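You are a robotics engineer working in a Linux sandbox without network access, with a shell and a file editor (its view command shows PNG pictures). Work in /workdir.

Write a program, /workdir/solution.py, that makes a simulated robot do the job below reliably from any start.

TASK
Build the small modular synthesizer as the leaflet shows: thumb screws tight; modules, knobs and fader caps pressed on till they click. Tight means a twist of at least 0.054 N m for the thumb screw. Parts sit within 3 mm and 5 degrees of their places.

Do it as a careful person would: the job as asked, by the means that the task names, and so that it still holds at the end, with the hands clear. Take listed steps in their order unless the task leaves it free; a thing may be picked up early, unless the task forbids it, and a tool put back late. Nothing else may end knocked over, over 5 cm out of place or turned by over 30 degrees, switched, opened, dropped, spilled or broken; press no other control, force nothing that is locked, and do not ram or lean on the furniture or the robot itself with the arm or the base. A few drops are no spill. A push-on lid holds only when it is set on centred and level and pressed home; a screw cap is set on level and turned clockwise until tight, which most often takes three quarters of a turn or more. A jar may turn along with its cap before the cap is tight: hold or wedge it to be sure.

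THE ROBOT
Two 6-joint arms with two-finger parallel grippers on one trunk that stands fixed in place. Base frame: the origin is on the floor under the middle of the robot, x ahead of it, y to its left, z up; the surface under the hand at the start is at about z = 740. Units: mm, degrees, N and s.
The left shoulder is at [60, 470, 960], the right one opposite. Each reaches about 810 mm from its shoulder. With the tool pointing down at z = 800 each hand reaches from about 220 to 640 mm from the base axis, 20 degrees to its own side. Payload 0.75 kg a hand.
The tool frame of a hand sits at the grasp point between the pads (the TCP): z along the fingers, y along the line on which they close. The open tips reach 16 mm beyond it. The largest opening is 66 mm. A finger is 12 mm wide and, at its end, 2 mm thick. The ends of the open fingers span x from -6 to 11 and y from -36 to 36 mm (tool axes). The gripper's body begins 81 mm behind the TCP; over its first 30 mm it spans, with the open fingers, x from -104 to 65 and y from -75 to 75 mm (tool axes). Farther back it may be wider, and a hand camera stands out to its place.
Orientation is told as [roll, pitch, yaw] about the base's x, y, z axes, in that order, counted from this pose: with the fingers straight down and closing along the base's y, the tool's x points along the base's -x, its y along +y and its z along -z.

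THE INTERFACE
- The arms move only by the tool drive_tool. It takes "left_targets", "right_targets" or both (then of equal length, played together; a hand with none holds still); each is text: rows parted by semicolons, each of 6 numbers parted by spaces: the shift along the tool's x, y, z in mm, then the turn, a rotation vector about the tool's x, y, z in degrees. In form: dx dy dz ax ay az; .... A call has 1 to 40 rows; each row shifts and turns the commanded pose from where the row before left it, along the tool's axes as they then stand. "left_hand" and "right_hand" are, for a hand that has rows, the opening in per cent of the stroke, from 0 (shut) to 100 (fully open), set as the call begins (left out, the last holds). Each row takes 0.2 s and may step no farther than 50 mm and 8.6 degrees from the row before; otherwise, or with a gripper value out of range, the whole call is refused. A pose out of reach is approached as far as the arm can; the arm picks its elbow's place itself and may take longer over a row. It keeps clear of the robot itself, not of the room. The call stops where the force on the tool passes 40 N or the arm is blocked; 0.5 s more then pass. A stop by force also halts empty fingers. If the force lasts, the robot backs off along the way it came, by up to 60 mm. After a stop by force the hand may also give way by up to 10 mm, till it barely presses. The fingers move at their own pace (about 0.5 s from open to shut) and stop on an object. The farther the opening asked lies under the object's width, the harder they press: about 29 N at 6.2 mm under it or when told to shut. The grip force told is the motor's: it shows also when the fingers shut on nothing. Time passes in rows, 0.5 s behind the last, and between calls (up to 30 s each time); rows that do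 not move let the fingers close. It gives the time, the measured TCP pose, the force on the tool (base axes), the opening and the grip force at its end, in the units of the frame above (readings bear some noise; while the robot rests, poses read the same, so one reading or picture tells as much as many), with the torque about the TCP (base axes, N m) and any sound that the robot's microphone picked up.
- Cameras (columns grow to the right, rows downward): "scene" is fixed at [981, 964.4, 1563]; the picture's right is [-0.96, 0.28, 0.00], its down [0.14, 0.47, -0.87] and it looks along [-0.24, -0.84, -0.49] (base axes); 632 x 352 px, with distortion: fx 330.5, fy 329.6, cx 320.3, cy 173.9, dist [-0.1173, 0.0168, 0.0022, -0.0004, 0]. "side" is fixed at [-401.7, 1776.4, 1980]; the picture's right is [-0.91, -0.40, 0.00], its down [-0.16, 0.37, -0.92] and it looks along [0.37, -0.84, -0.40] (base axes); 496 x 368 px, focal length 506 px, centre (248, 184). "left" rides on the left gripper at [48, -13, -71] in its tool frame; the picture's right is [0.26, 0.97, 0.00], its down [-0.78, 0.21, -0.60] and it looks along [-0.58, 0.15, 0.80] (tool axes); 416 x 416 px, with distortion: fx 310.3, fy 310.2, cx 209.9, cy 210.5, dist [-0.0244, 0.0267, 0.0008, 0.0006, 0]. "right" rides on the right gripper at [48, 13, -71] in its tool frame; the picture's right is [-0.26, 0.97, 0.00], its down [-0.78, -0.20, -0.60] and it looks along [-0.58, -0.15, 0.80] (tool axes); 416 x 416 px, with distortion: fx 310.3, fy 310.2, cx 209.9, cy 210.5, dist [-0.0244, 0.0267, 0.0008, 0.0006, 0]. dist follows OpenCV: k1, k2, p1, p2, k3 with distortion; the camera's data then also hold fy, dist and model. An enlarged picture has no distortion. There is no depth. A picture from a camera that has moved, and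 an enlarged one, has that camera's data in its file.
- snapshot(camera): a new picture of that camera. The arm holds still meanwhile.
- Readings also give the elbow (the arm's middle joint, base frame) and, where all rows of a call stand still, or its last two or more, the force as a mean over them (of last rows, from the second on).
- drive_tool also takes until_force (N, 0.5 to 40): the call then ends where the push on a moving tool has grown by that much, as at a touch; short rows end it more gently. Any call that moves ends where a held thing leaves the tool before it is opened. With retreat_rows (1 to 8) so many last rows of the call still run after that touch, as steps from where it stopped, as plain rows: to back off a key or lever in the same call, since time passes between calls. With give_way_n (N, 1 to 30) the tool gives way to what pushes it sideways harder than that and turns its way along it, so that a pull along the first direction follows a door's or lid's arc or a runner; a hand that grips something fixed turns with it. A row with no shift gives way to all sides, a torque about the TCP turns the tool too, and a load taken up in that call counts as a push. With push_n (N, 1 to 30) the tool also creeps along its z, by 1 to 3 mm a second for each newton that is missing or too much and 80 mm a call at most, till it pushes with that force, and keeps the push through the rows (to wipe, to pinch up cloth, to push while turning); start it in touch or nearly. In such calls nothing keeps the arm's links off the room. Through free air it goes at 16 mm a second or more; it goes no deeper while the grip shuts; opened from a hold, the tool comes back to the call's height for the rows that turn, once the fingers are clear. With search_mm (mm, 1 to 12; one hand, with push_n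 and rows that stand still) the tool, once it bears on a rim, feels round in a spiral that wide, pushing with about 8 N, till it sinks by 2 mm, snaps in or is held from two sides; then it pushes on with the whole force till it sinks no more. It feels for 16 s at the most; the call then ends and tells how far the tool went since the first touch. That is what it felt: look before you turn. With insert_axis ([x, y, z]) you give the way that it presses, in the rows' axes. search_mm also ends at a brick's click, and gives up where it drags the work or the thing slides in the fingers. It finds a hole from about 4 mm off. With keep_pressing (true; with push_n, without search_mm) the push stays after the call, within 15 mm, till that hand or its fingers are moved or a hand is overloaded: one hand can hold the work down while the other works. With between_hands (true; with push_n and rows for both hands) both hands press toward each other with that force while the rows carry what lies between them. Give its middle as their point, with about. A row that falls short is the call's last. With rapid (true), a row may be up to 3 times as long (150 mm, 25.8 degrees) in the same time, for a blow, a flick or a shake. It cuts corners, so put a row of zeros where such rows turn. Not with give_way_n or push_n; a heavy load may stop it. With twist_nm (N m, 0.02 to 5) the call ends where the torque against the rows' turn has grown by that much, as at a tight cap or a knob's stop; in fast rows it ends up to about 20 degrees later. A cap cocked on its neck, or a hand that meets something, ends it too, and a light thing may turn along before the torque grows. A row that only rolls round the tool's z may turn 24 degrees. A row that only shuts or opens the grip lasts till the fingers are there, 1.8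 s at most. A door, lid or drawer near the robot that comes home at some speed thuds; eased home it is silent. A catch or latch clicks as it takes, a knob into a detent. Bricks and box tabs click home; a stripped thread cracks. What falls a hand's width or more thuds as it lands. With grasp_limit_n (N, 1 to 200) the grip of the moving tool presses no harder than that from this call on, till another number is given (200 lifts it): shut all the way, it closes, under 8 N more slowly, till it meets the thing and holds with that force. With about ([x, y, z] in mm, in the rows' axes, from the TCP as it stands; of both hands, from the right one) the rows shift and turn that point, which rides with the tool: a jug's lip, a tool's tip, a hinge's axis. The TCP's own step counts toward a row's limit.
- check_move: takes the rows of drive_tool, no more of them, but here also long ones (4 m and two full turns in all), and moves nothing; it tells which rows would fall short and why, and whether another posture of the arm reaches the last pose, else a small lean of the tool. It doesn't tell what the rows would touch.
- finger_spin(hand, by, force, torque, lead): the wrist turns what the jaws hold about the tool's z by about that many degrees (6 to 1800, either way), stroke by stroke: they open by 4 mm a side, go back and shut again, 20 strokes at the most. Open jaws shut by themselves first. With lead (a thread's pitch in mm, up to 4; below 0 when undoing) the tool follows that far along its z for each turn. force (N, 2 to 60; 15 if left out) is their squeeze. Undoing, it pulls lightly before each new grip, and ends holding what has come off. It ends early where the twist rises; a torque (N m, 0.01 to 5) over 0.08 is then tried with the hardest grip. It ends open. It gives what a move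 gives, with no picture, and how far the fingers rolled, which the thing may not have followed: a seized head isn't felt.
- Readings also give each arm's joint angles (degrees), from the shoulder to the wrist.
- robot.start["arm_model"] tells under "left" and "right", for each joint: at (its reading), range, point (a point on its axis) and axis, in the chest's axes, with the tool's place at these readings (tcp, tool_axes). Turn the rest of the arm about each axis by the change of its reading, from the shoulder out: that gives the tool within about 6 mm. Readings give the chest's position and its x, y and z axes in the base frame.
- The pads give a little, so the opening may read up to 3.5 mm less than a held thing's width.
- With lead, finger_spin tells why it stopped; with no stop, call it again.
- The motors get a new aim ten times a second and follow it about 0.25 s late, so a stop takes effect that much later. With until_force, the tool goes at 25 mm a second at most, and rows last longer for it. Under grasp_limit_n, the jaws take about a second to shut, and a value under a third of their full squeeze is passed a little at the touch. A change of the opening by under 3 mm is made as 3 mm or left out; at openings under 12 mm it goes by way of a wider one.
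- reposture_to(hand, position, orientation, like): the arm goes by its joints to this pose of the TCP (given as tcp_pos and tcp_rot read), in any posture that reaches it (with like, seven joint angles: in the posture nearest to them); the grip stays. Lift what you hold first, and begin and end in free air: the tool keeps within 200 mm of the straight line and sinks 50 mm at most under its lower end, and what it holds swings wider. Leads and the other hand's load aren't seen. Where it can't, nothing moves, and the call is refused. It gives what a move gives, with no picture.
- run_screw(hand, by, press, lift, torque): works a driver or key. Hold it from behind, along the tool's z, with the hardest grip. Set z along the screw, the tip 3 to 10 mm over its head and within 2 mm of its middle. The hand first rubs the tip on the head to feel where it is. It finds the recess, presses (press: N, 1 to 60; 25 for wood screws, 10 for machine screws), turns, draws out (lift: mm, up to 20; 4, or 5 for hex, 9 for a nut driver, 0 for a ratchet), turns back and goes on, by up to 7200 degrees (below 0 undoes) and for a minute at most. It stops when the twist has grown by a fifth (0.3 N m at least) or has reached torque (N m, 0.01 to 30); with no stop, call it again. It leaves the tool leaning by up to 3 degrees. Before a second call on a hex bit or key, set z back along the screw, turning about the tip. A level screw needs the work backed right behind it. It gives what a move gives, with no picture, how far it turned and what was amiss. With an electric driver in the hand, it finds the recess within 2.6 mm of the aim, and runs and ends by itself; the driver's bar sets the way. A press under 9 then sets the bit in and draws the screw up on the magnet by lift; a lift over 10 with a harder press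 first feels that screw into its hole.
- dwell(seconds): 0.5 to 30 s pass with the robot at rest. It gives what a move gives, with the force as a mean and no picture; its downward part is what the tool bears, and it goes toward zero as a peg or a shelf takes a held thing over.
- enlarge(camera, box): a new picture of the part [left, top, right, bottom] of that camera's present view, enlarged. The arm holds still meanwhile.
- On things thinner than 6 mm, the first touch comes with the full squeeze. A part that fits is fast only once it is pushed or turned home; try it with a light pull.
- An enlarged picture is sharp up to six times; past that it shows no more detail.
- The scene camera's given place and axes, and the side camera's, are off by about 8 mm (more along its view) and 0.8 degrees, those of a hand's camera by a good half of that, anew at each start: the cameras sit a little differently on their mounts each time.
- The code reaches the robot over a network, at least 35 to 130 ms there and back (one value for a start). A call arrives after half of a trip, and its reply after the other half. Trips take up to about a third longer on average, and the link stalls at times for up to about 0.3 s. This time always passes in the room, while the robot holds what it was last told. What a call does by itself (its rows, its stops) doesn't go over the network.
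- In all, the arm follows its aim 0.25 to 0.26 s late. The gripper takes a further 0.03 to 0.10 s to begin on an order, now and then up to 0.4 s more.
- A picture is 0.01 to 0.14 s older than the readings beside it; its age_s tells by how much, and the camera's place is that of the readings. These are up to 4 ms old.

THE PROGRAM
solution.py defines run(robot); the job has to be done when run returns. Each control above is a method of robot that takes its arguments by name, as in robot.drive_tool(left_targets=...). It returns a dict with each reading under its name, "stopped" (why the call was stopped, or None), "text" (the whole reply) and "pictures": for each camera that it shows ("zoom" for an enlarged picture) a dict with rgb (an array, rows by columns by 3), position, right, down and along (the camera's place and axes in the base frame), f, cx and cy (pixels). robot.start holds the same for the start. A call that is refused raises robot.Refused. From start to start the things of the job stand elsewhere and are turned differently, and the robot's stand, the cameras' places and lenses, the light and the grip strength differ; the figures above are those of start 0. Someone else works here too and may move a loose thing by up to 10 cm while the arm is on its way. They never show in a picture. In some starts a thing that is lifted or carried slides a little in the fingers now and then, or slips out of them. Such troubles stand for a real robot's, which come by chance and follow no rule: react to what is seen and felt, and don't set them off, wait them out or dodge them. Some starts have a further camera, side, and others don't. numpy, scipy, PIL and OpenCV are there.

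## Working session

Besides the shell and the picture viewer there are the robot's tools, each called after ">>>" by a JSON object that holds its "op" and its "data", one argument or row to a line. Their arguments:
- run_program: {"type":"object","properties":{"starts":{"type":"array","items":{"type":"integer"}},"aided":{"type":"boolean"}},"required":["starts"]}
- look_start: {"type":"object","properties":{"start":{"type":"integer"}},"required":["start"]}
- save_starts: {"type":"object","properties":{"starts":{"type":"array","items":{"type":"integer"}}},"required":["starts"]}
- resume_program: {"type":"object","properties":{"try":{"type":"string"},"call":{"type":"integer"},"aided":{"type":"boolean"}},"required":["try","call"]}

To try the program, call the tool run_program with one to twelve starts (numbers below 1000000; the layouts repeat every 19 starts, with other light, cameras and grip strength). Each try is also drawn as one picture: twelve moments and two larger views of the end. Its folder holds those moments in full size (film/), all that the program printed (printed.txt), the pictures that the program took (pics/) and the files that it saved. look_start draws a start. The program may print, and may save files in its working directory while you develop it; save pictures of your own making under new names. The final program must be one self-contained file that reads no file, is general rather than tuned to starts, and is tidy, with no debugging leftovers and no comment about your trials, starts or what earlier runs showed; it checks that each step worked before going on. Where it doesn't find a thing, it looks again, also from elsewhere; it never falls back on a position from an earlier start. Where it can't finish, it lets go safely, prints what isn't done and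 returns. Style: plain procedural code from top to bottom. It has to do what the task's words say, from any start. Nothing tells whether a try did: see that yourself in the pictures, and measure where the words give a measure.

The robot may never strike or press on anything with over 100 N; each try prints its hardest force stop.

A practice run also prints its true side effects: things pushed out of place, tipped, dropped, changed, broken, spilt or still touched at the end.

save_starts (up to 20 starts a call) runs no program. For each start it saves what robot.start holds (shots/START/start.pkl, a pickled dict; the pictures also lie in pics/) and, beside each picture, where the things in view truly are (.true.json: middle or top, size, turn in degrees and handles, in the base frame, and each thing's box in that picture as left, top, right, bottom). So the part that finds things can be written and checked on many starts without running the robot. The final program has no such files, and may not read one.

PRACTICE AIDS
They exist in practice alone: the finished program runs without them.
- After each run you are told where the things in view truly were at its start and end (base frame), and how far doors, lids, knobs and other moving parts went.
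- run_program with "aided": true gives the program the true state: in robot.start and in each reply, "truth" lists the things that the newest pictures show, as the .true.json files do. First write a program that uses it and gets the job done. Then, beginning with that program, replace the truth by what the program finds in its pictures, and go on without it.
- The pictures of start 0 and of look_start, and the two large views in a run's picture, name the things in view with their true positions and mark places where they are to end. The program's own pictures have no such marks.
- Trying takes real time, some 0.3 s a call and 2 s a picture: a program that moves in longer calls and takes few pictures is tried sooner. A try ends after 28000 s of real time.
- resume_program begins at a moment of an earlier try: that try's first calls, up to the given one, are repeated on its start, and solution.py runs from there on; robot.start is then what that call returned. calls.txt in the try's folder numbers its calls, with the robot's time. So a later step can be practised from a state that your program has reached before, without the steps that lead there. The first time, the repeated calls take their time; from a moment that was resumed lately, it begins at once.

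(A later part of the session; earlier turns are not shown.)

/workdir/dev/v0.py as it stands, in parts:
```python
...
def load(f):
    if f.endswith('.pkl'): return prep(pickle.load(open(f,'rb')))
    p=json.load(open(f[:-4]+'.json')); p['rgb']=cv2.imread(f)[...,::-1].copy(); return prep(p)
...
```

View /tmp/a.png

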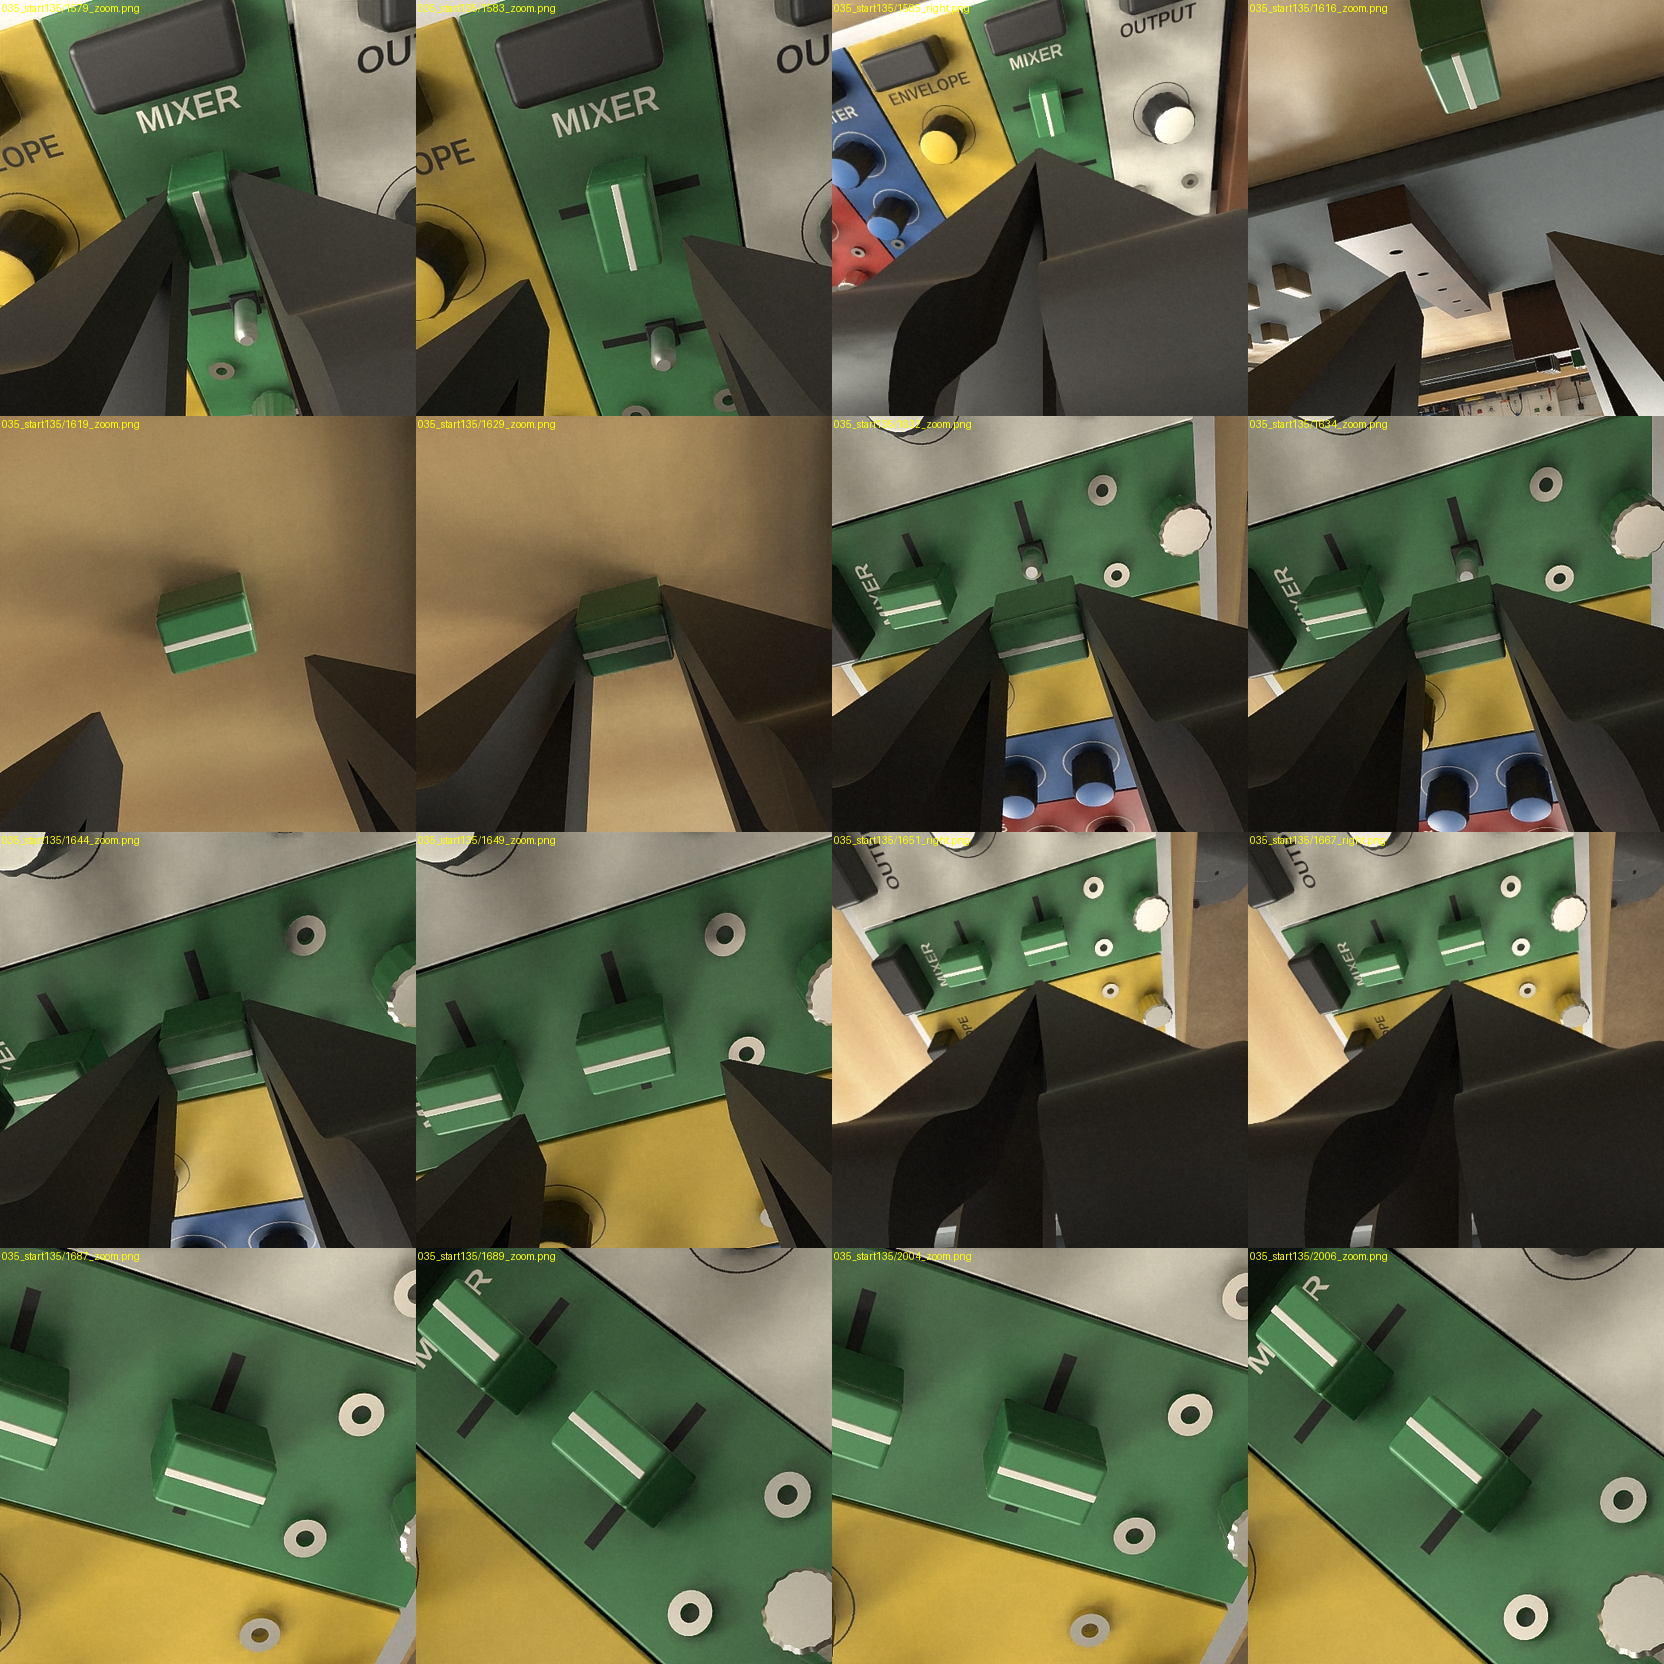

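View /workdir/runs/035_start135/film.png

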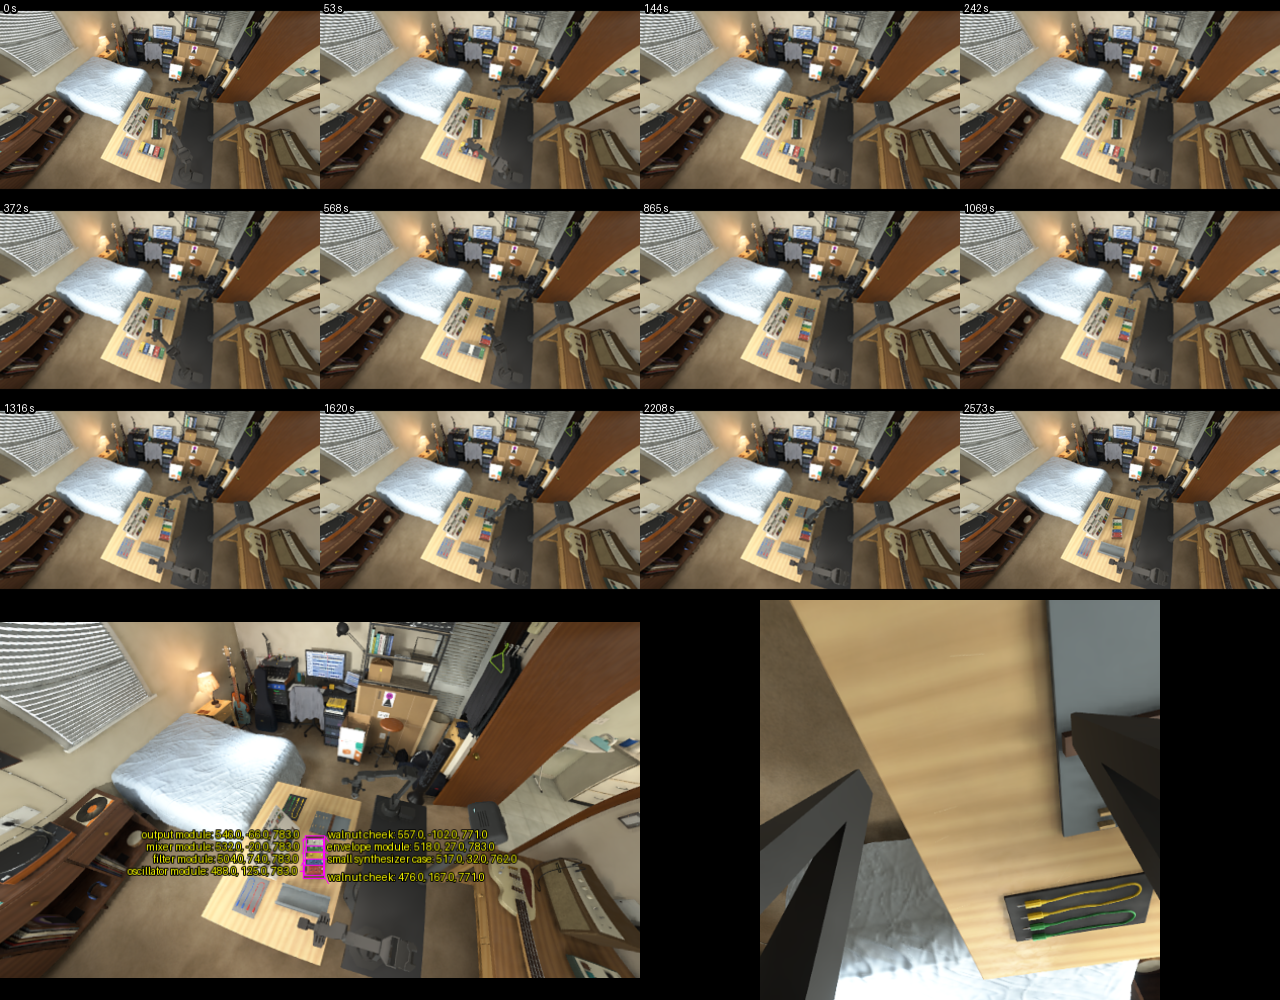

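```bash
cd /workdir; grep -n "click" src/*.py | grep -v "^src/[89]0"; cat src/50_motion.py; grep -n "def picture" -A32 src/*.py | cut -d- -f3- | head -60
```

```text
src/30_frames.py:5:world = Record(robot=None, frames=[], things=[], arms=[], doubt=None, clicked=False)
src/50_motion.py:88:        world.clicked |= any(sound in str(reply.get('heard')) for sound in ('snap', 'click'))
# ---------------------------------------------------------------- driving the arms
# arm.aim holds the joint angles of the commanded pose. Friction lets a joint trail its aim: by
# TRAIL[1] when it moves the positive way and by TRAIL[0] the other way.

TRAIL = np.array([[-0.1, -1.0, -0.3, -0.08, -0.12, -0.1], [0.1, 0.3, 0.15, 0.08, 0.08, 0.1]])
STIFFNESS = np.array([0.75, 4.6, 4.0, 1.4, 0.65, 0.2])  # N m for each degree
STROKE = 66.0
TIP = np.array([3.2, 0, 16.3])  # the middle of the fingertips, in the tool's axes
PADS = TIP - 4 * Z


def read_pose(reply, side):
    roll, pitch, yaw = reply[side + '_tcp_rot']
    return pose(about(2, yaw) @ about(1, pitch) @ about(0, roll) @ POINTING_DOWN, reply[side + '_tcp_pos'])


def new_arm(side, start):
    out = 1 if side == 'left' else -1
    arm = Record(name=side, out=out, shoulder=pose(at=(60, 470 * out, 960)), signs=np.array([-out, 1, 1, -out, 1, -out]),
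                 holds=None, aim=None)
    picture = arm.lens = start['pictures'][side]
    axes = Rotation.from_matrix(np.c_[picture['right'], picture['down'], picture['along']]).as_matrix()
    arm.base = new_frame('base', None, arm.shoulder, (5, 4, 3, 0.3, 0.3, 0))
    arm.links = new_frame('links', arm.base, pose(), (0.7, 0.7, 0.7, 2, 2, 3), angles=np.zeros(6))
    arm.links.offsets = np.zeros(6)
    arm.tool = new_frame('tool', arm.links, pose(), 0)
    arm.camera = new_frame('camera', arm.tool, inv(read_pose(start, side)) @ pose(axes, picture['position']), (4, 3, 5, 0.5, 0.5, 0.5))
    arm.fingers = [new_thing(f'{s} finger') for s in SIGNS]
    for finger in arm.fingers:
        put(finger, pose(), 0, arm.tool)
    world.arms.append(arm)
    return arm


def set_fingers(arm, width):
    arm.width = width
    for s, finger in zip(SIGNS, arm.fingers):
        finger.pose = pose(at=(0, s * width / 2, 0))


def take_readings(reply):
    """Sets both arms' links and fingers from a reply. The error of the last posture fades as an arm moves."""
    for arm in world.arms:
        q = np.delete(reply[arm.name + '_joint angles'], 2) * arm.signs
        effect = jacobian(q) / np.repeat([4, 1.2], 3)[:, None]
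        miss = step_between(arm.shoulder @ linkage(q)[0], read_pose(reply, arm.name)) / np.repeat([4, 1.2], 3)
        q = q + np.linalg.solve(effect.T @ effect + np.eye(6), effect.T @ miss)
        kept = np.exp(-norm(q - arm.links.angles) / 25)
        arm.tool.pose = nudged(pose(), kept * step_between(pose(), arm.tool.pose))
        world.doubt[arm.tool.slot] *= kept
        world.doubt[:, arm.tool.slot] *= kept
        loosen(arm.tool, np.sqrt(1 - kept ** 2) * np.repeat([0.4, 0.12], 3))
        arm.links.angles, arm.links.pose = q, linkage(q + arm.links.offsets)[0]
        set_fingers(arm, reply[arm.name + '_gripper_width'])
        arm.force = np.array(reply.get(arm.name + '_mean force', reply[arm.name + '_ft_force']))
        if arm.aim is None:
            arm.aim = q


def begin(robot):
    world.robot, world.frames, world.things, world.arms, world.doubt = robot, [], [], [], np.zeros((0, 0))
    world.table, world.edge, world.work_poses = new_thing('table'), NEAREST, {}
    put(world.table, pose(at=TABLE_TOP * Z), 0)
    world.left, world.right = new_arm('left', robot.start), new_arm('right', robot.start)
    take_readings(robot.dwell(seconds=0.5))


def rows_of(arm, aims):
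    path = linkage(np.array([arm.aim, *aims]))[0]
    steps = inv(path[:-1]) @ path[1:]
    return [' '.join(f'{value:.3f}' for value in row) for row in np.c_[steps[:, :3, 3], turn_of(steps)]]


def lost_hold(arm):
    """Whether the fingers have shut on nothing. A screw's stud is too thin to tell."""
    return arm.holds is not None and arm.width < min(2, arm.holds.width - 4)


def drive(arm, aims, opening=None, **options):
    """Commands a row for each set of joint angles, and the opening in mm. A stop that wasn't asked for is a mishap."""
    rows = rows_of(arm, aims)
    if opening is not None:
        options[arm.name + '_hand'] = float(np.clip(100 * opening / STROKE, 0, 100))
    for first in range(0, len(rows), 40):
        reply = world.robot.drive_tool(**{arm.name + '_targets': '; '.join(rows[first:first + 40])}, **options)
        take_readings(reply)
        log_reply(arm, reply, aims[-1], len(rows))  # dev
        world.clicked |= any(sound in str(reply.get('heard')) for sound in ('snap', 'click'))
        cut_short = reply['stopped'] or 'out of reach' in reply['text']
        if cut_short:
            break
    if not cut_short:
        arm.aim = np.array(aims[-1])
    elif reply['stopped'] or not bears(arm):
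        arm.aim = arm.links.angles
    if lost_hold(arm):
        raise Mishap(f'the {arm.holds.name} slipped out of the fingers')
    if reply['stopped'] and 'twist_nm' not in options:
        raise Mishap(reply['stopped'])
    return reply


def set_grip(arm, opening):
    drive(arm, [arm.aim] * 2, opening)


def relax(arm):
    """In free air no joint is farther from its aim than friction allows: a greater gap is a drift of the aim."""
    arm.aim = arm.links.angles + np.clip(arm.aim - arm.links.angles, *TRAIL)


def spaced(corners, stride=42):
    """Joint angles along the lines between corners, close enough together to be rows."""
    rows = []
    for a, b in zip(corners, corners[1:]):
        path = linkage(np.linspace(a, b, 13))[0]
        steps = inv(path[:-1]) @ path[1:]
        count = 12 * max(norm(steps[:, :3, 3], axis=1).max() / stride, norm(turn_of(steps), axis=1).max() / min(8.2, stride / 3))
        rows.extend(np.linspace(a, b, int(count) + 2)[1:])
    return rows


def follow(arm, corners, opening=None, stride=42):
    """Moves through sets of joint angles, aiming past each by as much as the joints will trail."""
    ways = np.diff([arm.links.angles, *corners], axis=0)
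    aims = corners + TRAIL.mean(0) + 0.8 * np.ptp(TRAIL, axis=0) * np.clip(ways / 0.2, -1, 1)
    reply = drive(arm, spaced([arm.aim, *aims], stride), opening)
    relax(arm)
    return reply


def bears(arm):
    """Whether the tool is pushed upward by more than the joints' friction can account for."""
    return arm.force[2] > 7.5


def nudge(arm, T, point=TIP):
    """One small step that brings a point of the tool toward where the pose T has it.
    The large joints move in jerks, so each of them is only used where that pays."""
    q, weights = arm.links.angles, np.array([1, 1, 0.8, 0.7, 0.7, 1])
    miss = step_between(placed(arm.tool) @ pose(at=point), T @ pose(at=point)) * weights
    effect, choices = jacobian(q + arm.links.offsets, point) * weights[:, None], []
    for large in itertools.product((0, 1), repeat=3):
        used = effect * (*large, 1, 1, 1)
        step = np.linalg.solve(used.T @ used + 0.05 * np.eye(6), used.T @ miss)
        choices.append((np.sum((used @ step - miss) ** 2) + np.sum((0.13 * used) ** 2), step))
    step = min(choices, key=lambda choice: choice[0])[1]
    aim = np.where(abs(step) > 0.05, q + step + np.where(step > 0, TRAIL[1], TRAIL[0]), 0.85 * arm.aim + 0.15 * q)
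    reply = drive(arm, [*spaced([arm.aim, aim], 12), aim])
    if not bears(arm):
        arm.aim = arm.aim + np.sign(step) * ((arm.links.angles - q) * np.sign(step) > 0.08) * (abs(step) > 0.05)
        relax(arm)
    return reply


def miss_of(arm, T, point=TIP):
    return apply(T, point) - apply(placed(arm.tool), point)


def creep(arm, T, tolerance=0.6, point=TIP, tries=8):
    """Nudges till a point of the tool is where the pose T has it; its height matters less."""
    for _ in range(tries):
        if norm(miss_of(arm, T, point) * [1, 1, 0.4]) < tolerance and norm(step_between(placed(arm.tool), T)[3:]) < 2.2:
            return
        nudge(arm, T, point)


src/40_vision.py:102:def picture_shift(view):
    """The turn and shift that lay the model's picture on the real one, as a function of pixels."""
    things, maps = known_things(), likeness(view)
    scene, pixels = scene_of(things, view), grid(np.arange(0, view.size[0], 7), np.arange(0, view.size[1], 7))
    _, first, _ = rendered(view, scene, pixels)
    fingers = cv2.resize(np.uint8(scene['paint'][first] == PAINTS.index('finger')), tuple(view.size)) > 0
    maps[:, fingers] = 0.6
    scene = scene_of(known_things([view.frame.parent]), view)
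    paint = scene['paint'][np.maximum(rendered(view, scene, pixels)[1], 0)]
    telling = cv2.dilate(np.uint8(paint != PAINTS.index('table')), np.ones((7, 7))) > 0
    best = np.zeros(3)

    def moved(points, moves):
        return (points - view.middle) @ about(2, moves[..., 2] / 5)[..., :2, :2] + view.middle + moves[..., None, :2]

    for stride in (9, 3, 1) if telling.any() else ():
        moves = best + stride * np.array(list(itertools.product(range(-6, 7), range(-6, 7), range(-4, 5))))
        best = moves[np.argmax(looked_up(maps, paint[telling], moved(pixels[telling], moves), 0.6) - 1e-4 * norm(moves, axis=1))]
    return lambda points: moved(points, best) - points


def visible_edges(view, things, fitted):
    """The marks of the fitted things that should show in the view, with the colours on their two sides."""
    scene, eye, rows = scene_of(things, view), view.camera[:3, 3], []
    for owner, thing in enumerate(things):
        T, marks = placed(thing), thing.shape['marks'][:None if thing in fitted else 0]
        rows.append(np.c_[apply(T, marks[:, :3]), marks[:, 3:6] @ T[:3, :3].T, marks[:, 6:], np.full(len(marks), owner)])
    rows = np.concatenate(rows)
    across = np.cross(rows[:, 3:6], unit(rows[:, :3] - eye))
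    rows[:, :3] += unit(across) * rows[:, 6:7]
    rows = rows[(norm(across, axis=1) > 0.2) & in_picture(view, project(view, rows[:, :3]))]
    point, direction, solid, owner = rows[:, :3], rows[:, 3:6], rows[:, 7].astype(int), rows[:, 9].astype(int)
    across, pixel = unit(np.cross(direction, point - eye)), project(view, point)

src/55_paths.py:122:def picture(arm, point=None, size=0):
    """A view from the arm's camera; with a point, enlarged so that it shows size mm around it."""
    if point is not None:
        whole = view_of(arm, arm.lens)
        half = np.clip(whole.focal[0] * size / 2 / norm(point - whole.camera[:3, 3]), whole.size[0] / 12, whole.size.min() / 2)
        middle = np.clip(project(whole, point), half, whole.size - half)
        frame = [int(value) for value in np.r_[middle - half, middle + half]]
        return view_of(arm, world.robot.enlarge(camera=arm.name, box=frame)['pictures']['zoom'])
    return view_of(arm, world.robot.snapshot(camera=arm.name)['pictures'][arm.name])
```

```bash
cd /workdir; ls dev; grep -rhoi "sound[^\n]\{0,80\}" runs/032_*/log.txt | sort | uniq -c | sort -rn | head
```

```text
ba.pkl
ba.py
band.py
base0.py
cal.py
cams.pkl
cmp.py
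devlib.py
dry.py
e1.py
e2.py
e3.py
e4.py
e5.py
e6.py
e7.py
elib.py
f1.py
f2.py
f3.py
f4.py
ff.py
fing.pkl
fing.py
fingers.pkl
full.py
gaps.py
layouts.py
lg
lint.py
off.py
pecks.py
perr.py
plot.py
rack.py
replay.py
res.py
seg
seval.py
sfit.py
show.py
sset.py
sub.py
sview.py
t1.py
t2.py
t3.py
t4.py
tim.py
top.py
upto.py
v0.py
views_012_start21.pkl
views_012_start26.pkl
views_012_start36.pkl
x0.py
```

```bash
cd /workdir; grep -n "MODULES =" -A6 src/20_parts.py; grep -n "def module_shape" -A28 src/20_parts.py; grep -n "cap" src/20_parts.py; cat runs/035_start135/pics/1689_zoom.json; python3 -c "
from PIL import Image
im=Image.open('runs/035_start135/pics/1689_zoom.png'); print(im.size); im.resize((im.width*2,im.height*2),Image.LANCZOS).save('/tmp/b.png')"; grep -h -o "heard.\{0,80\}" runs/032_*/log.txt | sort | uniq -c | sort -rn | head; grep -n "heard" dev/*.py | head -5
```

```text
5:MODULES = {  # width, place along the case, places of the shafts; in the leaflet's order
6-    'red': (60, -98, (20, -14)), 'blue': (46, -44, (20, -14)), 'yellow': (50, 5, (20,)),
7-    'green': (46, 54, (22, -14)), 'white': (50, 103, (4,)),
8-}
9-RACK_HOLES = [(-5, y, 21) for y in (-72, -36, 0, 36, 72)]
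10-SIGNS = (-1, 1)
11-
74:    'cap': shape([box('green', (-6, 6), (-9, 9), (-8, 5.8), 0.35), box('green', (-5.5, 5.5), (-8.5, 8.5), (5.8, 7.8), 0.5),
{"position": [256.1, -28.9, 987.9], "right": [-0.622, -0.6837, -0.3817], "down": [-0.6932, 0.7075, -0.1375], "along": [0.364, 0.1791, -0.9141], "f": 1235.9, "cx": 219.6, "cy": 442.0, "age_s": 0.033}(416, 416)
    157 heard: snap
      1 heard: thud stopped in row 6 (left hand): the held thing left the tool; the commanded
      1 heard: pop
```

View /tmp/b.png

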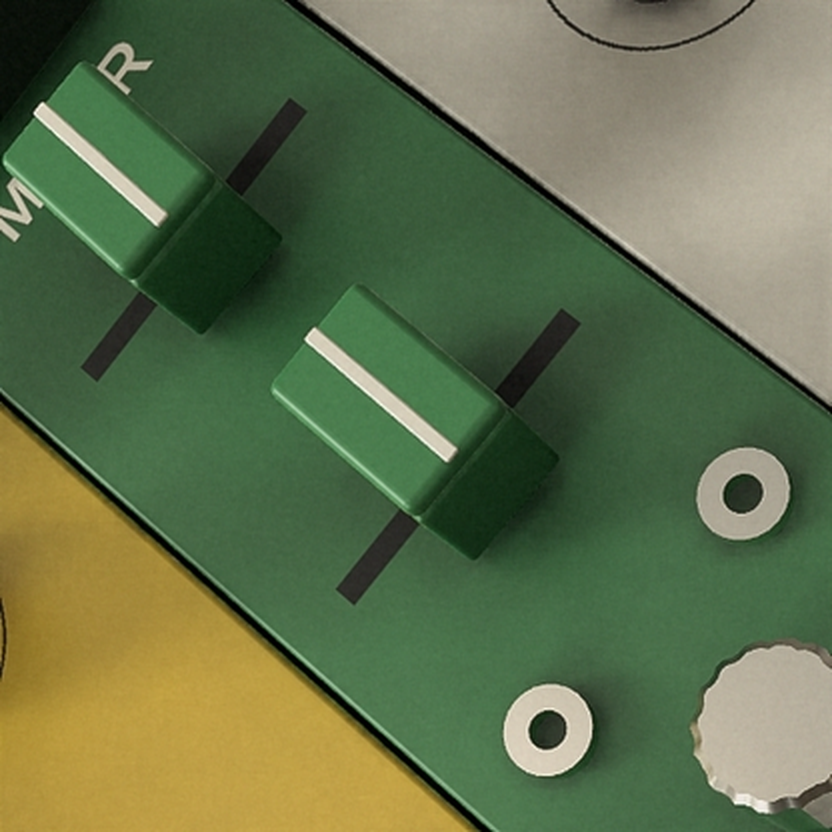

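```bash
cd /workdir; cat > /tmp/h.py <<'EOF'
import json, numpy as np, cv2
from scipy.optimize import least_squares
from scipy.spatial.transform import Rotation as R
c=json.load(open('runs/035_start135/pics/1689_zoom.json'))
A=np.c_[c['right'],c['down'],c['along']]
px=np.array([(299,105),(90,374),(570,316),(346,596),(39,108),(163,220),(310,334),(452,456)])/2-0.25
def pts(p):
    L,h1,h2,s=p[6:10]
    return np.array([(L,22,0),(-L,22,0),(L,-14,0),(-L,-14,0),(0,22+s,h1),(0,22-s,h1),(0,-14+s,h2),(0,-14-s,h2)])
def res(p):
    Rm=R.from_euler('xyz',p[3:6],degrees=True).as_matrix()
    w=pts(p)@Rm.T+p[:3]-c['position']; q=w@A
    return np.r_[((q[:,:2]/q[:,2:]*c['f']+[c['cx'],c['cy']])-px).ravel()/0.4,p[3:5]/2]
r=least_squares(res,[380,-50,783,0,0,-90,18,18,18,8.5]); print(r.x.round(2),r.fun.round(1))
EOF
python3 /tmp/h.py; grep -n -B12 -A6 "heard: pop" runs/032_*/log.txt | cut -c1-220; grep -h -o "heard: [a-z ,]*" runs/*/log.txt | sort | uniq -c | sort -rn | head
```

```text
[ 3.7686e+02 -1.6050e+01  7.8950e+02  2.0600e+00  6.2000e-01 -8.5080e+01
  1.6020e+01  1.8650e+01  1.8580e+01  8.7800e+00] [ 0.2 -0.7  1.1 -0.7  0.1  0.8 -1.2  0.4 -2.4  3.1  3.  -3.9 -1.8  2.
  1.  -0.9  1.   0.3]
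runs/032_start110/log.txt-2187-2171.0    . r 4 [ 330.5 -213.2  813.5] lag [ 0.05  0.6  -0.32  0.14 -0.1  -0.15] F [-2. -2.  2.] w 11.7 33.1
runs/032_start110/log.txt-2188-2171.0 view 337 watch 1_finger:0.50 -1_finger:0.00 1_finger:0.50 case:0.85 board:0.94 white_knob:0.61 screw:0.77
runs/032_start110/log.txt-2189-2171.0        screw [ 331.5 -212.5  816.3] yaw 40.8 tilt 2.5 in tool [-0.81 -0.   -2.88] [-0.02 -0.01 -1.  ]
runs/032_start110/log.txt-2190-2172.2    . r 2 [ 332.6 -210.8  806.5] lag [ 0.02  0.26  0.37  0.05 -0.53  0.09] F [2. 3. 2.] w 11.7 33.0
runs/032_start110/log.txt-2191-2173.2    . r 2 [ 333.  -210.6  805.3] lag [0.03 0.48 0.02 0.07 0.01 0.28] F [0. 0. 4.] w 11.7 33.4
runs/032_start110/log.txt-2192-2173.2       rel [-0.02  0.15 13.19  0.01  0.43  0.15]
runs/032_start110/log.txt-2193-2174.2    . r 2 [ 332.5 -211.1  802.6] lag [ 0.03  0.45 -0.21  0.06  0.08  0.15] F [2. 1. 4.] w 11.7 33.1
runs/032_start110/log.txt-2194-2174.2       rel [ 0.38 -0.41 10.52 -0.02  0.41  0.05]
runs/032_start110/log.txt-2195-2175.2    . r 2 [ 332.5 -211.1  801. ] lag [ 0.01  0.39 -0.22  0.07 -0.23  0.11] F [ 2. -0.  4.] w 11.7 33.3
runs/032_start110/log.txt-2196-2175.2       rel [ 0.37 -0.43  8.85 -0.03  0.39  0.1 ]
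runs/032_start110/log.txt-2197-2176.2    . r 2 [ 332.7 -211.1  798.1] lag [-0.03  0.28 -0.28  0.23  0.   -0.32] F [-0.  0.  4.] w 11.7 33.4
runs/032_start110/log.txt-2198-2176.2       rel [ 0.42 -0.17  5.94  0.07  0.32 -0.28]
runs/032_start110/log.txt:2199:2177.2    . r 2 [ 332.3 -210.9  796.6] lag [-0.09  0.33 -0.27  0.16 -0.21 -0.5 ] F [-0. -1.  8.] w 11.7 33.0 heard: pop
runs/032_start110/log.txt-2200-2177.2       rel [ 0.16 -0.55  4.47  0.02  0.28 -0.29]
runs/032_start110/log.txt-2201-2177.2 PECK screw [0. 0. 0.] [ 0.16 -0.55  4.47  0.02  0.28 -0.29] [-0. -1.  8.]
runs/032_start110/log.txt-2202-2177.2 view 338 watch 1_finger:0.50 -1_finger:0.00 1_finger:0.50 case:0.89 screw:0.83
runs/032_start110/log.txt-2203-2177.2        screw [ 333.3 -209.9  799.5] yaw 40.6 tilt 0.6 in tool [-1.17 -0.03 -2.73] [-0.03 -0.01 -1.  ]
runs/032_start110/log.txt-2204-2178.6    . r 2 [ 332.5 -210.8  796.9] lag [ 0.    0.07 -0.1   0.03  0.12  0.09] F [3. 3. 5.] w 11.7 33.1 heard: snap
runs/032_start110/log.txt-2205-2180.6    . r 2 [ 332.2 -210.5  796.9] lag [-0.01  0.07 -0.1  -0.07  0.08  0.31] F [1. 2. 0.] w 20.8 0.0
    443 heard: snap
      2 heard: thud, thud
      2 heard: thud
      2 heard: snap, pop
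      1 heard: thud, thud, thud
      1 heard: thud stopped in row 
      1 heard: pop
```

```bash
cd /workdir; grep -n -B8 -A10 "heard: snap, pop" runs/*/log.txt | cut -c1-190; sed -n 2150,2186p runs/032_start110/log.txt | grep -v "  \. " | cut -c1-160
```

```text
runs/026_start28/log.txt-636- 630.3 view 138 watch case:1.00 green_module:0.93
runs/026_start28/log.txt-637- 630.3        case [399.7 158.7 740.2] yaw -89.1 tilt 0.2 in tool [56.26 -5.18 86.1 ] [-0.01  0.01 -1.  ]
runs/026_start28/log.txt-638- 632.0    . l 4 [403.  105.6 806.6] lag [-0.09  0.95 -0.66 -0.05  0.45  0.18] F [-2.  2.  2.] w 0.0 24.9
runs/026_start28/log.txt-639- 633.2    . l 3 [404.  104.6 794.9] lag [-0.08  0.35 -0.28 -0.06 -0.05  0.17] F [-0. -1.  3.] w 0.0 24.8
runs/026_start28/log.txt-640- 634.2    . l 2 [402.8 105.8 788.3] lag [-0.07  0.03  0.27 -0.05 -0.51  0.2 ] F [ 1. -1.  3.] w 0.0 25.2
runs/026_start28/log.txt-641- 635.2    . l 2 [402.8 105.6 787.2] lag [-0.04  0.06  0.22 -0.05 -0.59  0.28] F [ 5. -5. 10.] w 0.0 24.8
runs/026_start28/log.txt-642- 636.4    . l 3 [402.7 105.7 787.1] lag [-0.03  0.69 -0.06 -0.05 -0.03  0.09] F [ 2. -3. 12.] w 0.0 25.1
runs/026_start28/log.txt-643- 637.6    . l 3 [402.7 105.7 787.1] lag [-0.03  1.07  0.16 -0.06 -0.04  0.09] F [-1.  0. 13.] w 0.0 24.8
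runs/026_start28/log.txt:644: 638.8    . l 3 [402.8 106.2 786.3] lag [-0.08  1.35  0.4  -0.06 -0.05 -0.03] F [-1.  1. 17.] w 0.0 24.7 heard: snap, pop
runs/026_start28/log.txt-645- 638.8 PRESSED True left [ 0.89 -1.45  0.23] [-0.77  0.94 17.27]
runs/026_start28/log.txt-646- 639.8    . l 2 [402.8 106.3 786.4] lag [ 0.    0.02 -0.02 -0.03 -0.04  0.  ] F [-4.  5.  4.] w 0.0 25.2 heard: snap
runs/026_start28/log.txt-647- 641.4    . l 5 [401.3 107.8 823. ] lag [-0.04 -1.37 -1.14  0.08  0.69 -0.4 ] F [ 1.  0. -6.] w 0.0 24.8
runs/026_start28/log.txt-648- 641.4 CHECKPOINT s6 call 492
runs/026_start28/log.txt-649- 641.4 STEP 6 white module
runs/026_start28/log.txt-650- 641.4 plan white module [433.3 400.9 776.1] yaw 2.0 tilt 0.2 cost 0.2 checks 2 l [433. 401. 776.] lean 0/0 op 13 > l [401.  56. 786.] lean 0/-0 op 13
runs/026_start28/log.txt-651- 644.5    . l 12 [433.  450.6 831.3] lag [ 0.2  -0.81  0.34  1.06 -0.16 -0.43] F [10. -0. -4.] w 22.9 0.1
runs/026_start28/log.txt-652- 644.5 view 139 watch finger_-1:0.59 white_module:1.00 holder:0.84
runs/026_start28/log.txt-653- 644.5        white module [433.4 401.  776.3] yaw 1.9 tilt 0.4 in tool [  2.23 -49.01  55.59] [-0.02 -0.01 -1.  ]
runs/026_start28/log.txt-654- 646.1    . l 4 [430.3 454.  813.2] lag [ 0.    0.57 -0.05  0.18 -0.22  0.05] F [1. 0. 5.] w 22.9 0.1
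--
runs/031_start83/log.txt-781- 801.8        case [298.1  83.  739.6] yaw -90.2 tilt 0.1 in tool [57.8  -4.47 90.79] [-0.01  0.01 -1.  ]
runs/031_start83/log.txt-782- 804.0    . l 5 [301.3  29.7 805.4] lag [-0.09  0.64 -0.23 -0.06  0.22  0.39] F [0. 0. 3.] w 0.0 17.1
runs/031_start83/log.txt-783- 805.2    . l 3 [299.7  32.2 791.9] lag [-0.07  0.22 -0.32 -0.25 -0.14  0.19] F [ 2. -3.  2.] w 0.0 17.7
runs/031_start83/log.txt-784- 806.3    . l 2 [300.6  29.7 788.4] lag [-0.06  0.23  0.13 -0.13 -0.25  0.18] F [-1.  2.  3.] w 0.0 17.4
runs/031_start83/log.txt-785- 807.3    . l 2 [300.9  29.4 787.7] lag [-0.06  0.49  0.11 -0.06 -0.34  0.16] F [-2.  4.  6.] w 0.0 17.3
runs/031_start83/log.txt-786- 808.4    . l 2 [301.   29.3 787.7] lag [-0.05  0.72  0.1  -0.17 -0.51  0.3 ] F [-2.  5. 11.] w 0.0 17.7
runs/031_start83/log.txt-787- 809.7    . l 3 [301.3  29.2 787.5] lag [-0.07  1.09  0.31 -0.16 -0.42  0.29] F [-2.  4. 17.] w 0.0 16.8
runs/031_start83/log.txt-788- 811.0    . l 3 [301.4  29.4 787.5] lag [-0.17  1.47  0.54  0.05 -0.45  0.03] F [-3.  6. 20.] w 0.0 17.8
runs/031_start83/log.txt:789: 812.2    . l 3 [300.8  29.6 786.5] lag [-0.16  1.78  0.7   0.14 -0.41  0.11] F [-3.  6. 24.] w 0.0 17.3 heard: snap, pop
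runs/031_start83/log.txt-790- 812.2 PRESSED True left [ 0.14 -0.65 -0.55] [-3.18  5.67 23.78]
runs/031_start83/log.txt-791- 813.3    . l 2 [300.7  29.6 786.5] lag [ 0.02 -0.03  0.04 -0.01 -0.05  0.01] F [-3.  4.  5.] w 0.0 17.8 heard: snap
runs/031_start83/log.txt-792- 814.9    . l 5 [302.1  28.5 825.5] lag [-0.18 -1.49 -0.44  0.28  0.66 -0.48] F [ 0.  0. -6.] w 0.0 17.7
runs/031_start83/log.txt-793- 814.9 CHECKPOINT s6 call 599
runs/031_start83/log.txt-794- 814.9 STEP 6 white module
runs/031_start83/log.txt-795- 814.9 plan white module [409.2 332.3 776.2] yaw 4.3 tilt 0.3 cost 0.2 checks 2 l [409. 332. 776.] lean 0/-0 op 13 > l [298. -20. 786.] lean 0/-0 op 13
runs/031_start83/log.txt-796- 818.2    . l 12 [405.3 383.2 832.6] lag [-0.02 -0.46  0.24  1.22 -0.52 -0.82] F [ 9. -2. -2.] w 23.0 0.0
runs/031_start83/log.txt-797- 818.2 view 179 watch 1_finger:0.57 -1_finger:0.21 1_finger:0.53 white_module:0.90 holder:0.98
runs/031_start83/log.txt-798- 818.2        white module [408.9 332.2 776.2] yaw 4.2 tilt 0.7 in tool [  0.23 -49.55  57.61] [-0.01 -0.02 -1.  ]
runs/031_start83/log.txt-799- 819.8    . l 4 [404.7 384.3 813.7] lag [-0.07  0.76 -0.13  0.54  0.17 -0.21] F [ 1. -2.  3.] w 23.0 0.0
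2145.8       rel [-0.77 -0.12  9.7  -0.64 -0.76 -0.35]
2146.8       rel [ 1.11 -0.61  7.16 -0.49 -0.56 -0.27]
2147.8       rel [ 0.31 -0.67  4.93 -0.33 -0.24 -0.25]
2148.8       rel [-0.18 -0.59  1.59 -0.13  0.01 -0.28]
2149.8       rel [-0.21 -0.68 -0.57  0.42 -0.49 -0.2 ]
2150.8       rel [ 0.64 -0.77 -0.89  0.66 -0.45 -0.45]
2150.8 PECK screw [0. 0. 0.] [ 0.64 -0.77 -0.89  0.66 -0.45 -0.45] [-10.  -1.  15.]
2150.8 view 332 watch 1_finger:0.50 -1_finger:0.00 1_finger:0.50 board:0.81 red_knob:0.66 yellow_knob:0.80 cap:0.62 screw:0.88
2150.8        screw [ 464.  -432.9  769.6] yaw -90.4 tilt 0.6 in tool [-1.57  0.02 -1.58] [ 0.82 -0.01 -0.57]
2155.2 view 333 watch 1_finger:0.50 -1_finger:0.00 1_finger:0.50 board:0.75 red_knob:0.72 screw:0.88
2155.2        screw [ 464.4 -432.5  769.9] yaw -90.7 tilt 1.6 in tool [-38.64  -0.66  25.85] [ 0.83 -0.01 -0.56]
2155.2 plan screw [ 464.4 -432.5  769.9] yaw -90.7 tilt 0.0 cost 0.0 checks 2 r [ 464. -432.  770.] lean 0/-0 op 13 > r [ 333. -211.  795.] lean 0/0 op 7
2158.0 view 334 watch 1_finger:0.50 -1_finger:0.00 1_finger:0.50 board:0.77 screw:0.88
2158.0        screw [ 464.3 -432.4  770.1] yaw -45.7 tilt 1.2 in tool [-3.24 -1.02 45.  ] [ 0.02  0.02 -1.  ]
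2164.7 GRIP screw 11.7 14 [ 0.43  0.2  -0.9 ]
2164.7 view 335 watch 1_finger:0.50 -1_finger:0.00 1_finger:0.50 board:0.70 screw:0.85
2164.7        screw [ 464.  -432.8  770.1] yaw -45.7 tilt 1.6 in tool [-0.59  0.05 -3.13] [ 0.02 -0.   -1.  ]
2169.3 view 336 watch 1_finger:0.50 -1_finger:0.00 1_finger:0.50 case:0.83 board:0.87 white_knob:0.73 screw:0.75
2169.3        screw [ 336.7 -209.   839.6] yaw 40.7 tilt 1.2 in tool [-0.69 -0.02 -3.05] [-0.   -0.01 -1.  ]
```

```bash
cd /workdir; sed -n 1575,1612p runs/035_start135/calls.txt; cat dev/full.py; grep -n "def log_reply" -A14 dev/devlib.py; grep -n "def checkpoint" -A14 dev/devlib.py
```

```text
1575 2072.7 s drive_tool
1576 2072.8 s enlarge
1577 2074.1 s drive_tool
1578 2075.0 s drive_tool
1579 2076.3 s drive_tool
1580 2078.1 s drive_tool
1581 2078.1 s enlarge
1582 2079.8 s drive_tool
1583 2079.9 s snapshot
1584 2081.3 s drive_tool
1585 2082.4 s drive_tool
1586 2083.4 s drive_tool
1587 2084.4 s drive_tool
1588 2085.6 s drive_tool
1589 2086.7 s drive_tool
1590 2087.9 s drive_tool
1591 2089.0 s drive_tool
1592 2090.2 s drive_tool
1593 2091.4 s drive_tool
1594 2092.5 s drive_tool
1595 2093.5 s drive_tool
1596 2095.3 s drive_tool
1597 2096.4 s drive_tool
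1598 2096.4 s snapshot
1599 2097.8 s drive_tool
1600 2099.0 s drive_tool
1601 2100.0 s drive_tool
1602 2100.9 s drive_tool
1603 2101.9 s drive_tool
1604 2103.1 s drive_tool
1605 2104.2 s drive_tool
1606 2105.4 s drive_tool
1607 2106.5 s drive_tool
1608 2107.7 s drive_tool
1609 2108.9 s drive_tool
1610 2110.0 s drive_tool
1611 2111.0 s drive_tool
1612 2112.8 s drive_tool
_run = run
def run(robot):
    import traceback
    try: _run(Recorder(robot))
    except Exception: log('CRASH', traceback.format_exc()); raise
7:def log_reply(arm, r, aim, rows):
8-    DEV.t = r['time']; DEV.reply = r
9-    extra = [l for l in r['text'].split('\n') if not l.startswith(('left_', 'right_', 'time', 'stops so', 'chest', 'head', 'left joints', 'right joints'))]
10-    log('   .', arm.name[0], rows, apply(placed(arm.tool), TIP).round(1), 'lag', (aim - arm.links.angles), 'F', arm.force.round(0), 'w', arm.width, r[arm.name + '_grip_force'], *extra)
11-def draw(view, text=''):
12-    im = cv2.resize(np.clip(view.rgb, 0, 255).astype(np.uint8), (624, 624), interpolation=cv2.INTER_CUBIC)[..., ::-1].copy(); z = 624 / view.size[0]
13-    if hasattr(view, 'edges'):
14-        for u, f in zip(project(view, view.edges.point) * 0 + view.edges.pixel, view.found):
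15-            cv2.circle(im, tuple(np.round(((u + .5) * z - .5) * 16).astype(int)), 14, (0, 255, 0) if f else (255, 0, 255), -1, cv2.LINE_AA, 4)
16-    cv2.putText(im, text, (4, 616), 0, .6, (0, 255, 255), 1, cv2.LINE_AA)
17-    return im
18-def where(t):
19-    T = placed(t); return '%s %s yaw %.1f tilt %.1f' % (t.name, T[:3, 3].round(1), heading(T[:3, 0]), angle_between(T[:3, 2], Z))
20-class Recorder:
21-    def __init__(s, robot):
81:def checkpoint(tag):
82-    robot, world.robot = world.robot, None
83-    pickle.dump((world, DEV.n), open('cp_%s.pkl' % tag, 'wb')); world.robot = robot; log('CHECKPOINT', tag, 'call', DEV.calls)
84-def from_checkpoint(path, robot):
85-    w, DEV.n = pickle.load(open(path, 'rb')) if isinstance(path, str) else pickle.loads(path); vars(world).update(vars(w)); world.robot = robot
86-    vars(world).setdefault('work_poses', {}); vars(world).setdefault('edge', 250)
87-    for t in world.things:
88-        if t.name.startswith('finger'): t.name, t.family = t.family + ' finger', 'finger'
89-        t.shape = SHAPES[t.name]; vars(t).setdefault('missed', False); vars(t).setdefault('turns', 0); vars(t).setdefault('seat', None)
90-        if vars(t).pop('fitted', False): t.seat, t.known = inv(placed(world.case)) @ placed(t), False
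91-        if t.seat is not None: world.case.shape = joined(world.case.shape, t.shape, t.seat[:3, 3])
92-    for a in world.arms:
93-        if not hasattr(a, 'lens'): a.lens = load_calls(os.path.dirname(path))[0]['pictures'][a.name]
94-def resume(run, tag, robot):
95-    from_checkpoint('/workdir/runs/%s/cp_%s.pkl' % (run, tag), Recorder(robot)); take_readings(robot.start)
```

```bash
cd /workdir
cat runs/035_start146/printed.txt; python3 - <<'EOF'
import re,glob,os
L=[l.split() for l in open('/workdir/runs/035_start146/calls.txt') if l[0].isdigit()]
pics=sorted(int(os.path.basename(p).split('_')[0]) for p in glob.glob('/workdir/runs/035_start146/pics/*.png'))
P=[l for l in L if l[3] in('enlarge','snapshot')]
print(len(P),len(pics),pics[:8])
pics=[p for p in pics if p>0]
m={int(l[0]):p for l,p in zip(P[::-1],pics[::-1])}
t=[float(l[1]) for l in L]
out=[]
for i,l in enumerate(L):
    if l[3]=='enlarge':
        j=i+1
        while j<len(L) and L[j][3]=='drive_tool': j+=1
        d=[round(t[k]-t[k-1],1) for k in range(i+1,j)]
        if 950<t[i]<1900: out.append(f"{l[0]}/{m.get(int(l[0]))}@{t[i]:.0f}:{d[-4:]}")
print(len(out)); print(' '.join(out[-95:]).replace(', ',','))
EOF
```

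```text
Mishap: the green module isn't fast
Mishap: the screw couldn't be grasped where it lay
Mishap: the screw couldn't be grasped where it lay
Mishap: the screw couldn't be grasped where it lay
The synthesizer is built.
352 356 [0, 0, 0, 0, 5, 7, 9, 12]
94
694/746@957:[1.3,4.2,1.0,3.4] 699/752@967:[1.6,3.4,1.1,3.4] 707/760@980:[1.3,5.8,1.2,3.6] 715/768@995:[1.3,3.8,1.2,3.5] 721/774@1006:[1.2,3.8,1.1,3.4] 729/783@1019:[1.3,6.2,1.2,3.5] 737/791@1034:[1.3,4.8,1.5,2.8] 746/800@1049:[1.2,3.0,1.4,0.8] 755/809@1060:[1.7,1.6,3.2,1.1] 763/818@1072:[1.2,1.0,1.1,1.2] 772/827@1081:[1.9,6.8,0.9] 776/831@1091:[1.6] 778/833@1093:[1.0,1.0,1.0,1.1] 790/845@1104:[1.1,1.2,1.6] 794/849@1108:[3.2,1.0] 797/852@1113:[1.0,1.0,1.1,1.2] 805/860@1121:[1.7,3.3,0.8] 809/864@1126:[1.4] 811/867@1128:[1.0,1.0,1.3,1.0] 820/876@1137:[1.0,1.0,1.1,1.0] 831/887@1147:[1.1,1.3,1.8] 835/891@1152:[5.5] 843/899@1163:[1.6,5.0,1.3,3.5] 852/908@1178:[1.3,3.4,1.2,3.6] 860/917@1191:[1.3,5.8,1.2,3.5] 869/926@1207:[1.3,6.2,1.2,3.4] 874/931@1219:[1.3,5.4,1.0,3.4] 880/937@1232:[1.3,5.0,1.7,3.4] 886/943@1244:[1.3,4.7,1.6,3.2] 891/949@1255:[1.3,2.0,1.6,0.8] 897/955@1262:[1.7,1.6,14.0,0.8] 905/963@1284:[1.1,1.2,1.0,1.3] 914/972@1294:[1.7,4.6] 917/975@1301:[1.9] 919/977@1303:[1.0,1.0,1.1,1.0] 927/985@1315:[1.3,1.2,1.7] 931/990@1319:[8.5,0.9] 934/993@1329:[1.0,1.0,1.1,1.2] 943/1002@1338:[1.7,4.7] 946/1005@1345:[1.3] 948/1007@1346:[1.0,1.0,1.1,1.0] 959/1018@1357:[1.1,1.3,1.6] 963/1022@1361:[5.8] 970/1029@1372:[1.2,3.4,1.3,3.4] 976/1035@1382:[1.3,5.4,1.2,3.5] 983/1043@1396:[1.2,5.5,1.0,3.4] 989/1049@1408:[1.2,5.4,1.2,3.5] 996/1056@1422:[1.3,3.5,1.2,3.5] 1001/1061@1431:[1.3,3.9,1.2,3.4] 1006/1066@1441:[1.3,4.2,1.2,3.0] 1015/1075@1455:[1.8,1.2,1.3,0.8] 1024/1085@1464:[1.2,1.6,17.6,0.8] 1034/1095@1492:[0.8,1.2,1.9,1.0] 1054/1115@1516:[3.1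] 1056/1117@1519:[3.2] 1058/1119@1522:[20.8,0.8] 1061/1123@1544:[0.9,1.2,1.8,1.2] 1081/1143@1568:[3.0] 1083/1145@1571:[3.8] 1085/1147@1575:[7.5,0.8] 1088/1150@1584:[1.0,1.1,1.0,1.2] 1097/1159@1592:[1.6,5.9,1.0] 1101/1163@1601:[1.0,1.0,2.1,2.0] 1109/1171@1611:[6.2,1.0] 1112/1174@1618:[1.0,1.0,1.0,1.3] 1120/1183@1626:[1.7,4.3,1.0] 1124/1187@1634:[1.4] 1126/1189@1635:[1.0,1.0,1.1,1.0] 1138/1201@1647:[1.2,1.2,1.6] 1142/1205@1651:[2.8,1.0] 1145/1208@1655:[1.0,1.0,1.1,1.2] 1152/1215@1661:[1.7,2.7] 1155/1218@1666:[1.3] 1157/1220@1667:[1.1,1.0,1.0,1.0] 1165/1228@1675:[2.8,1.1,1.6] 1169/1232@1680:[5.8] 1178/1241@1693:[1.7,5.5,1.3,3.4] 1184/1247@1706:[1.3,3.4,1.2,3.4] 1191/1255@1717:[1.2,4.3,1.2,3.4] 1198/1262@1730:[1.3,3.5,1.0,3.4] 1205/1269@1741:[1.2,5.1,1.0,3.4] 1212/1276@1754:[1.2,5.7,1.0,3.4] 1220/1284@1769:[1.2,4.7,1.3,1.0] 1227/1291@1779:[1.9,1.2,1.7,1.7] 1243/1308@1810:[0.8,1.2,1.9,3.2] 1263/1328@1836:[4.0] 1265/1330@1840:[5.8] 1267/1332@1846:[6.3,0.9] 1270/1335@1854:[1.1,1.0,1.0,1.2] 1278/1343@1861:[2.3,2.6,1.1] 1282/1347@1867:[1.1,1.0,2.1,1.8] 1292/1357@1880:[6.1,1.1] 1295/1360@1887:[1.0,1.1,1.0,1.2] 1303/1368@1895:[1.7,4.5,1.0]
```

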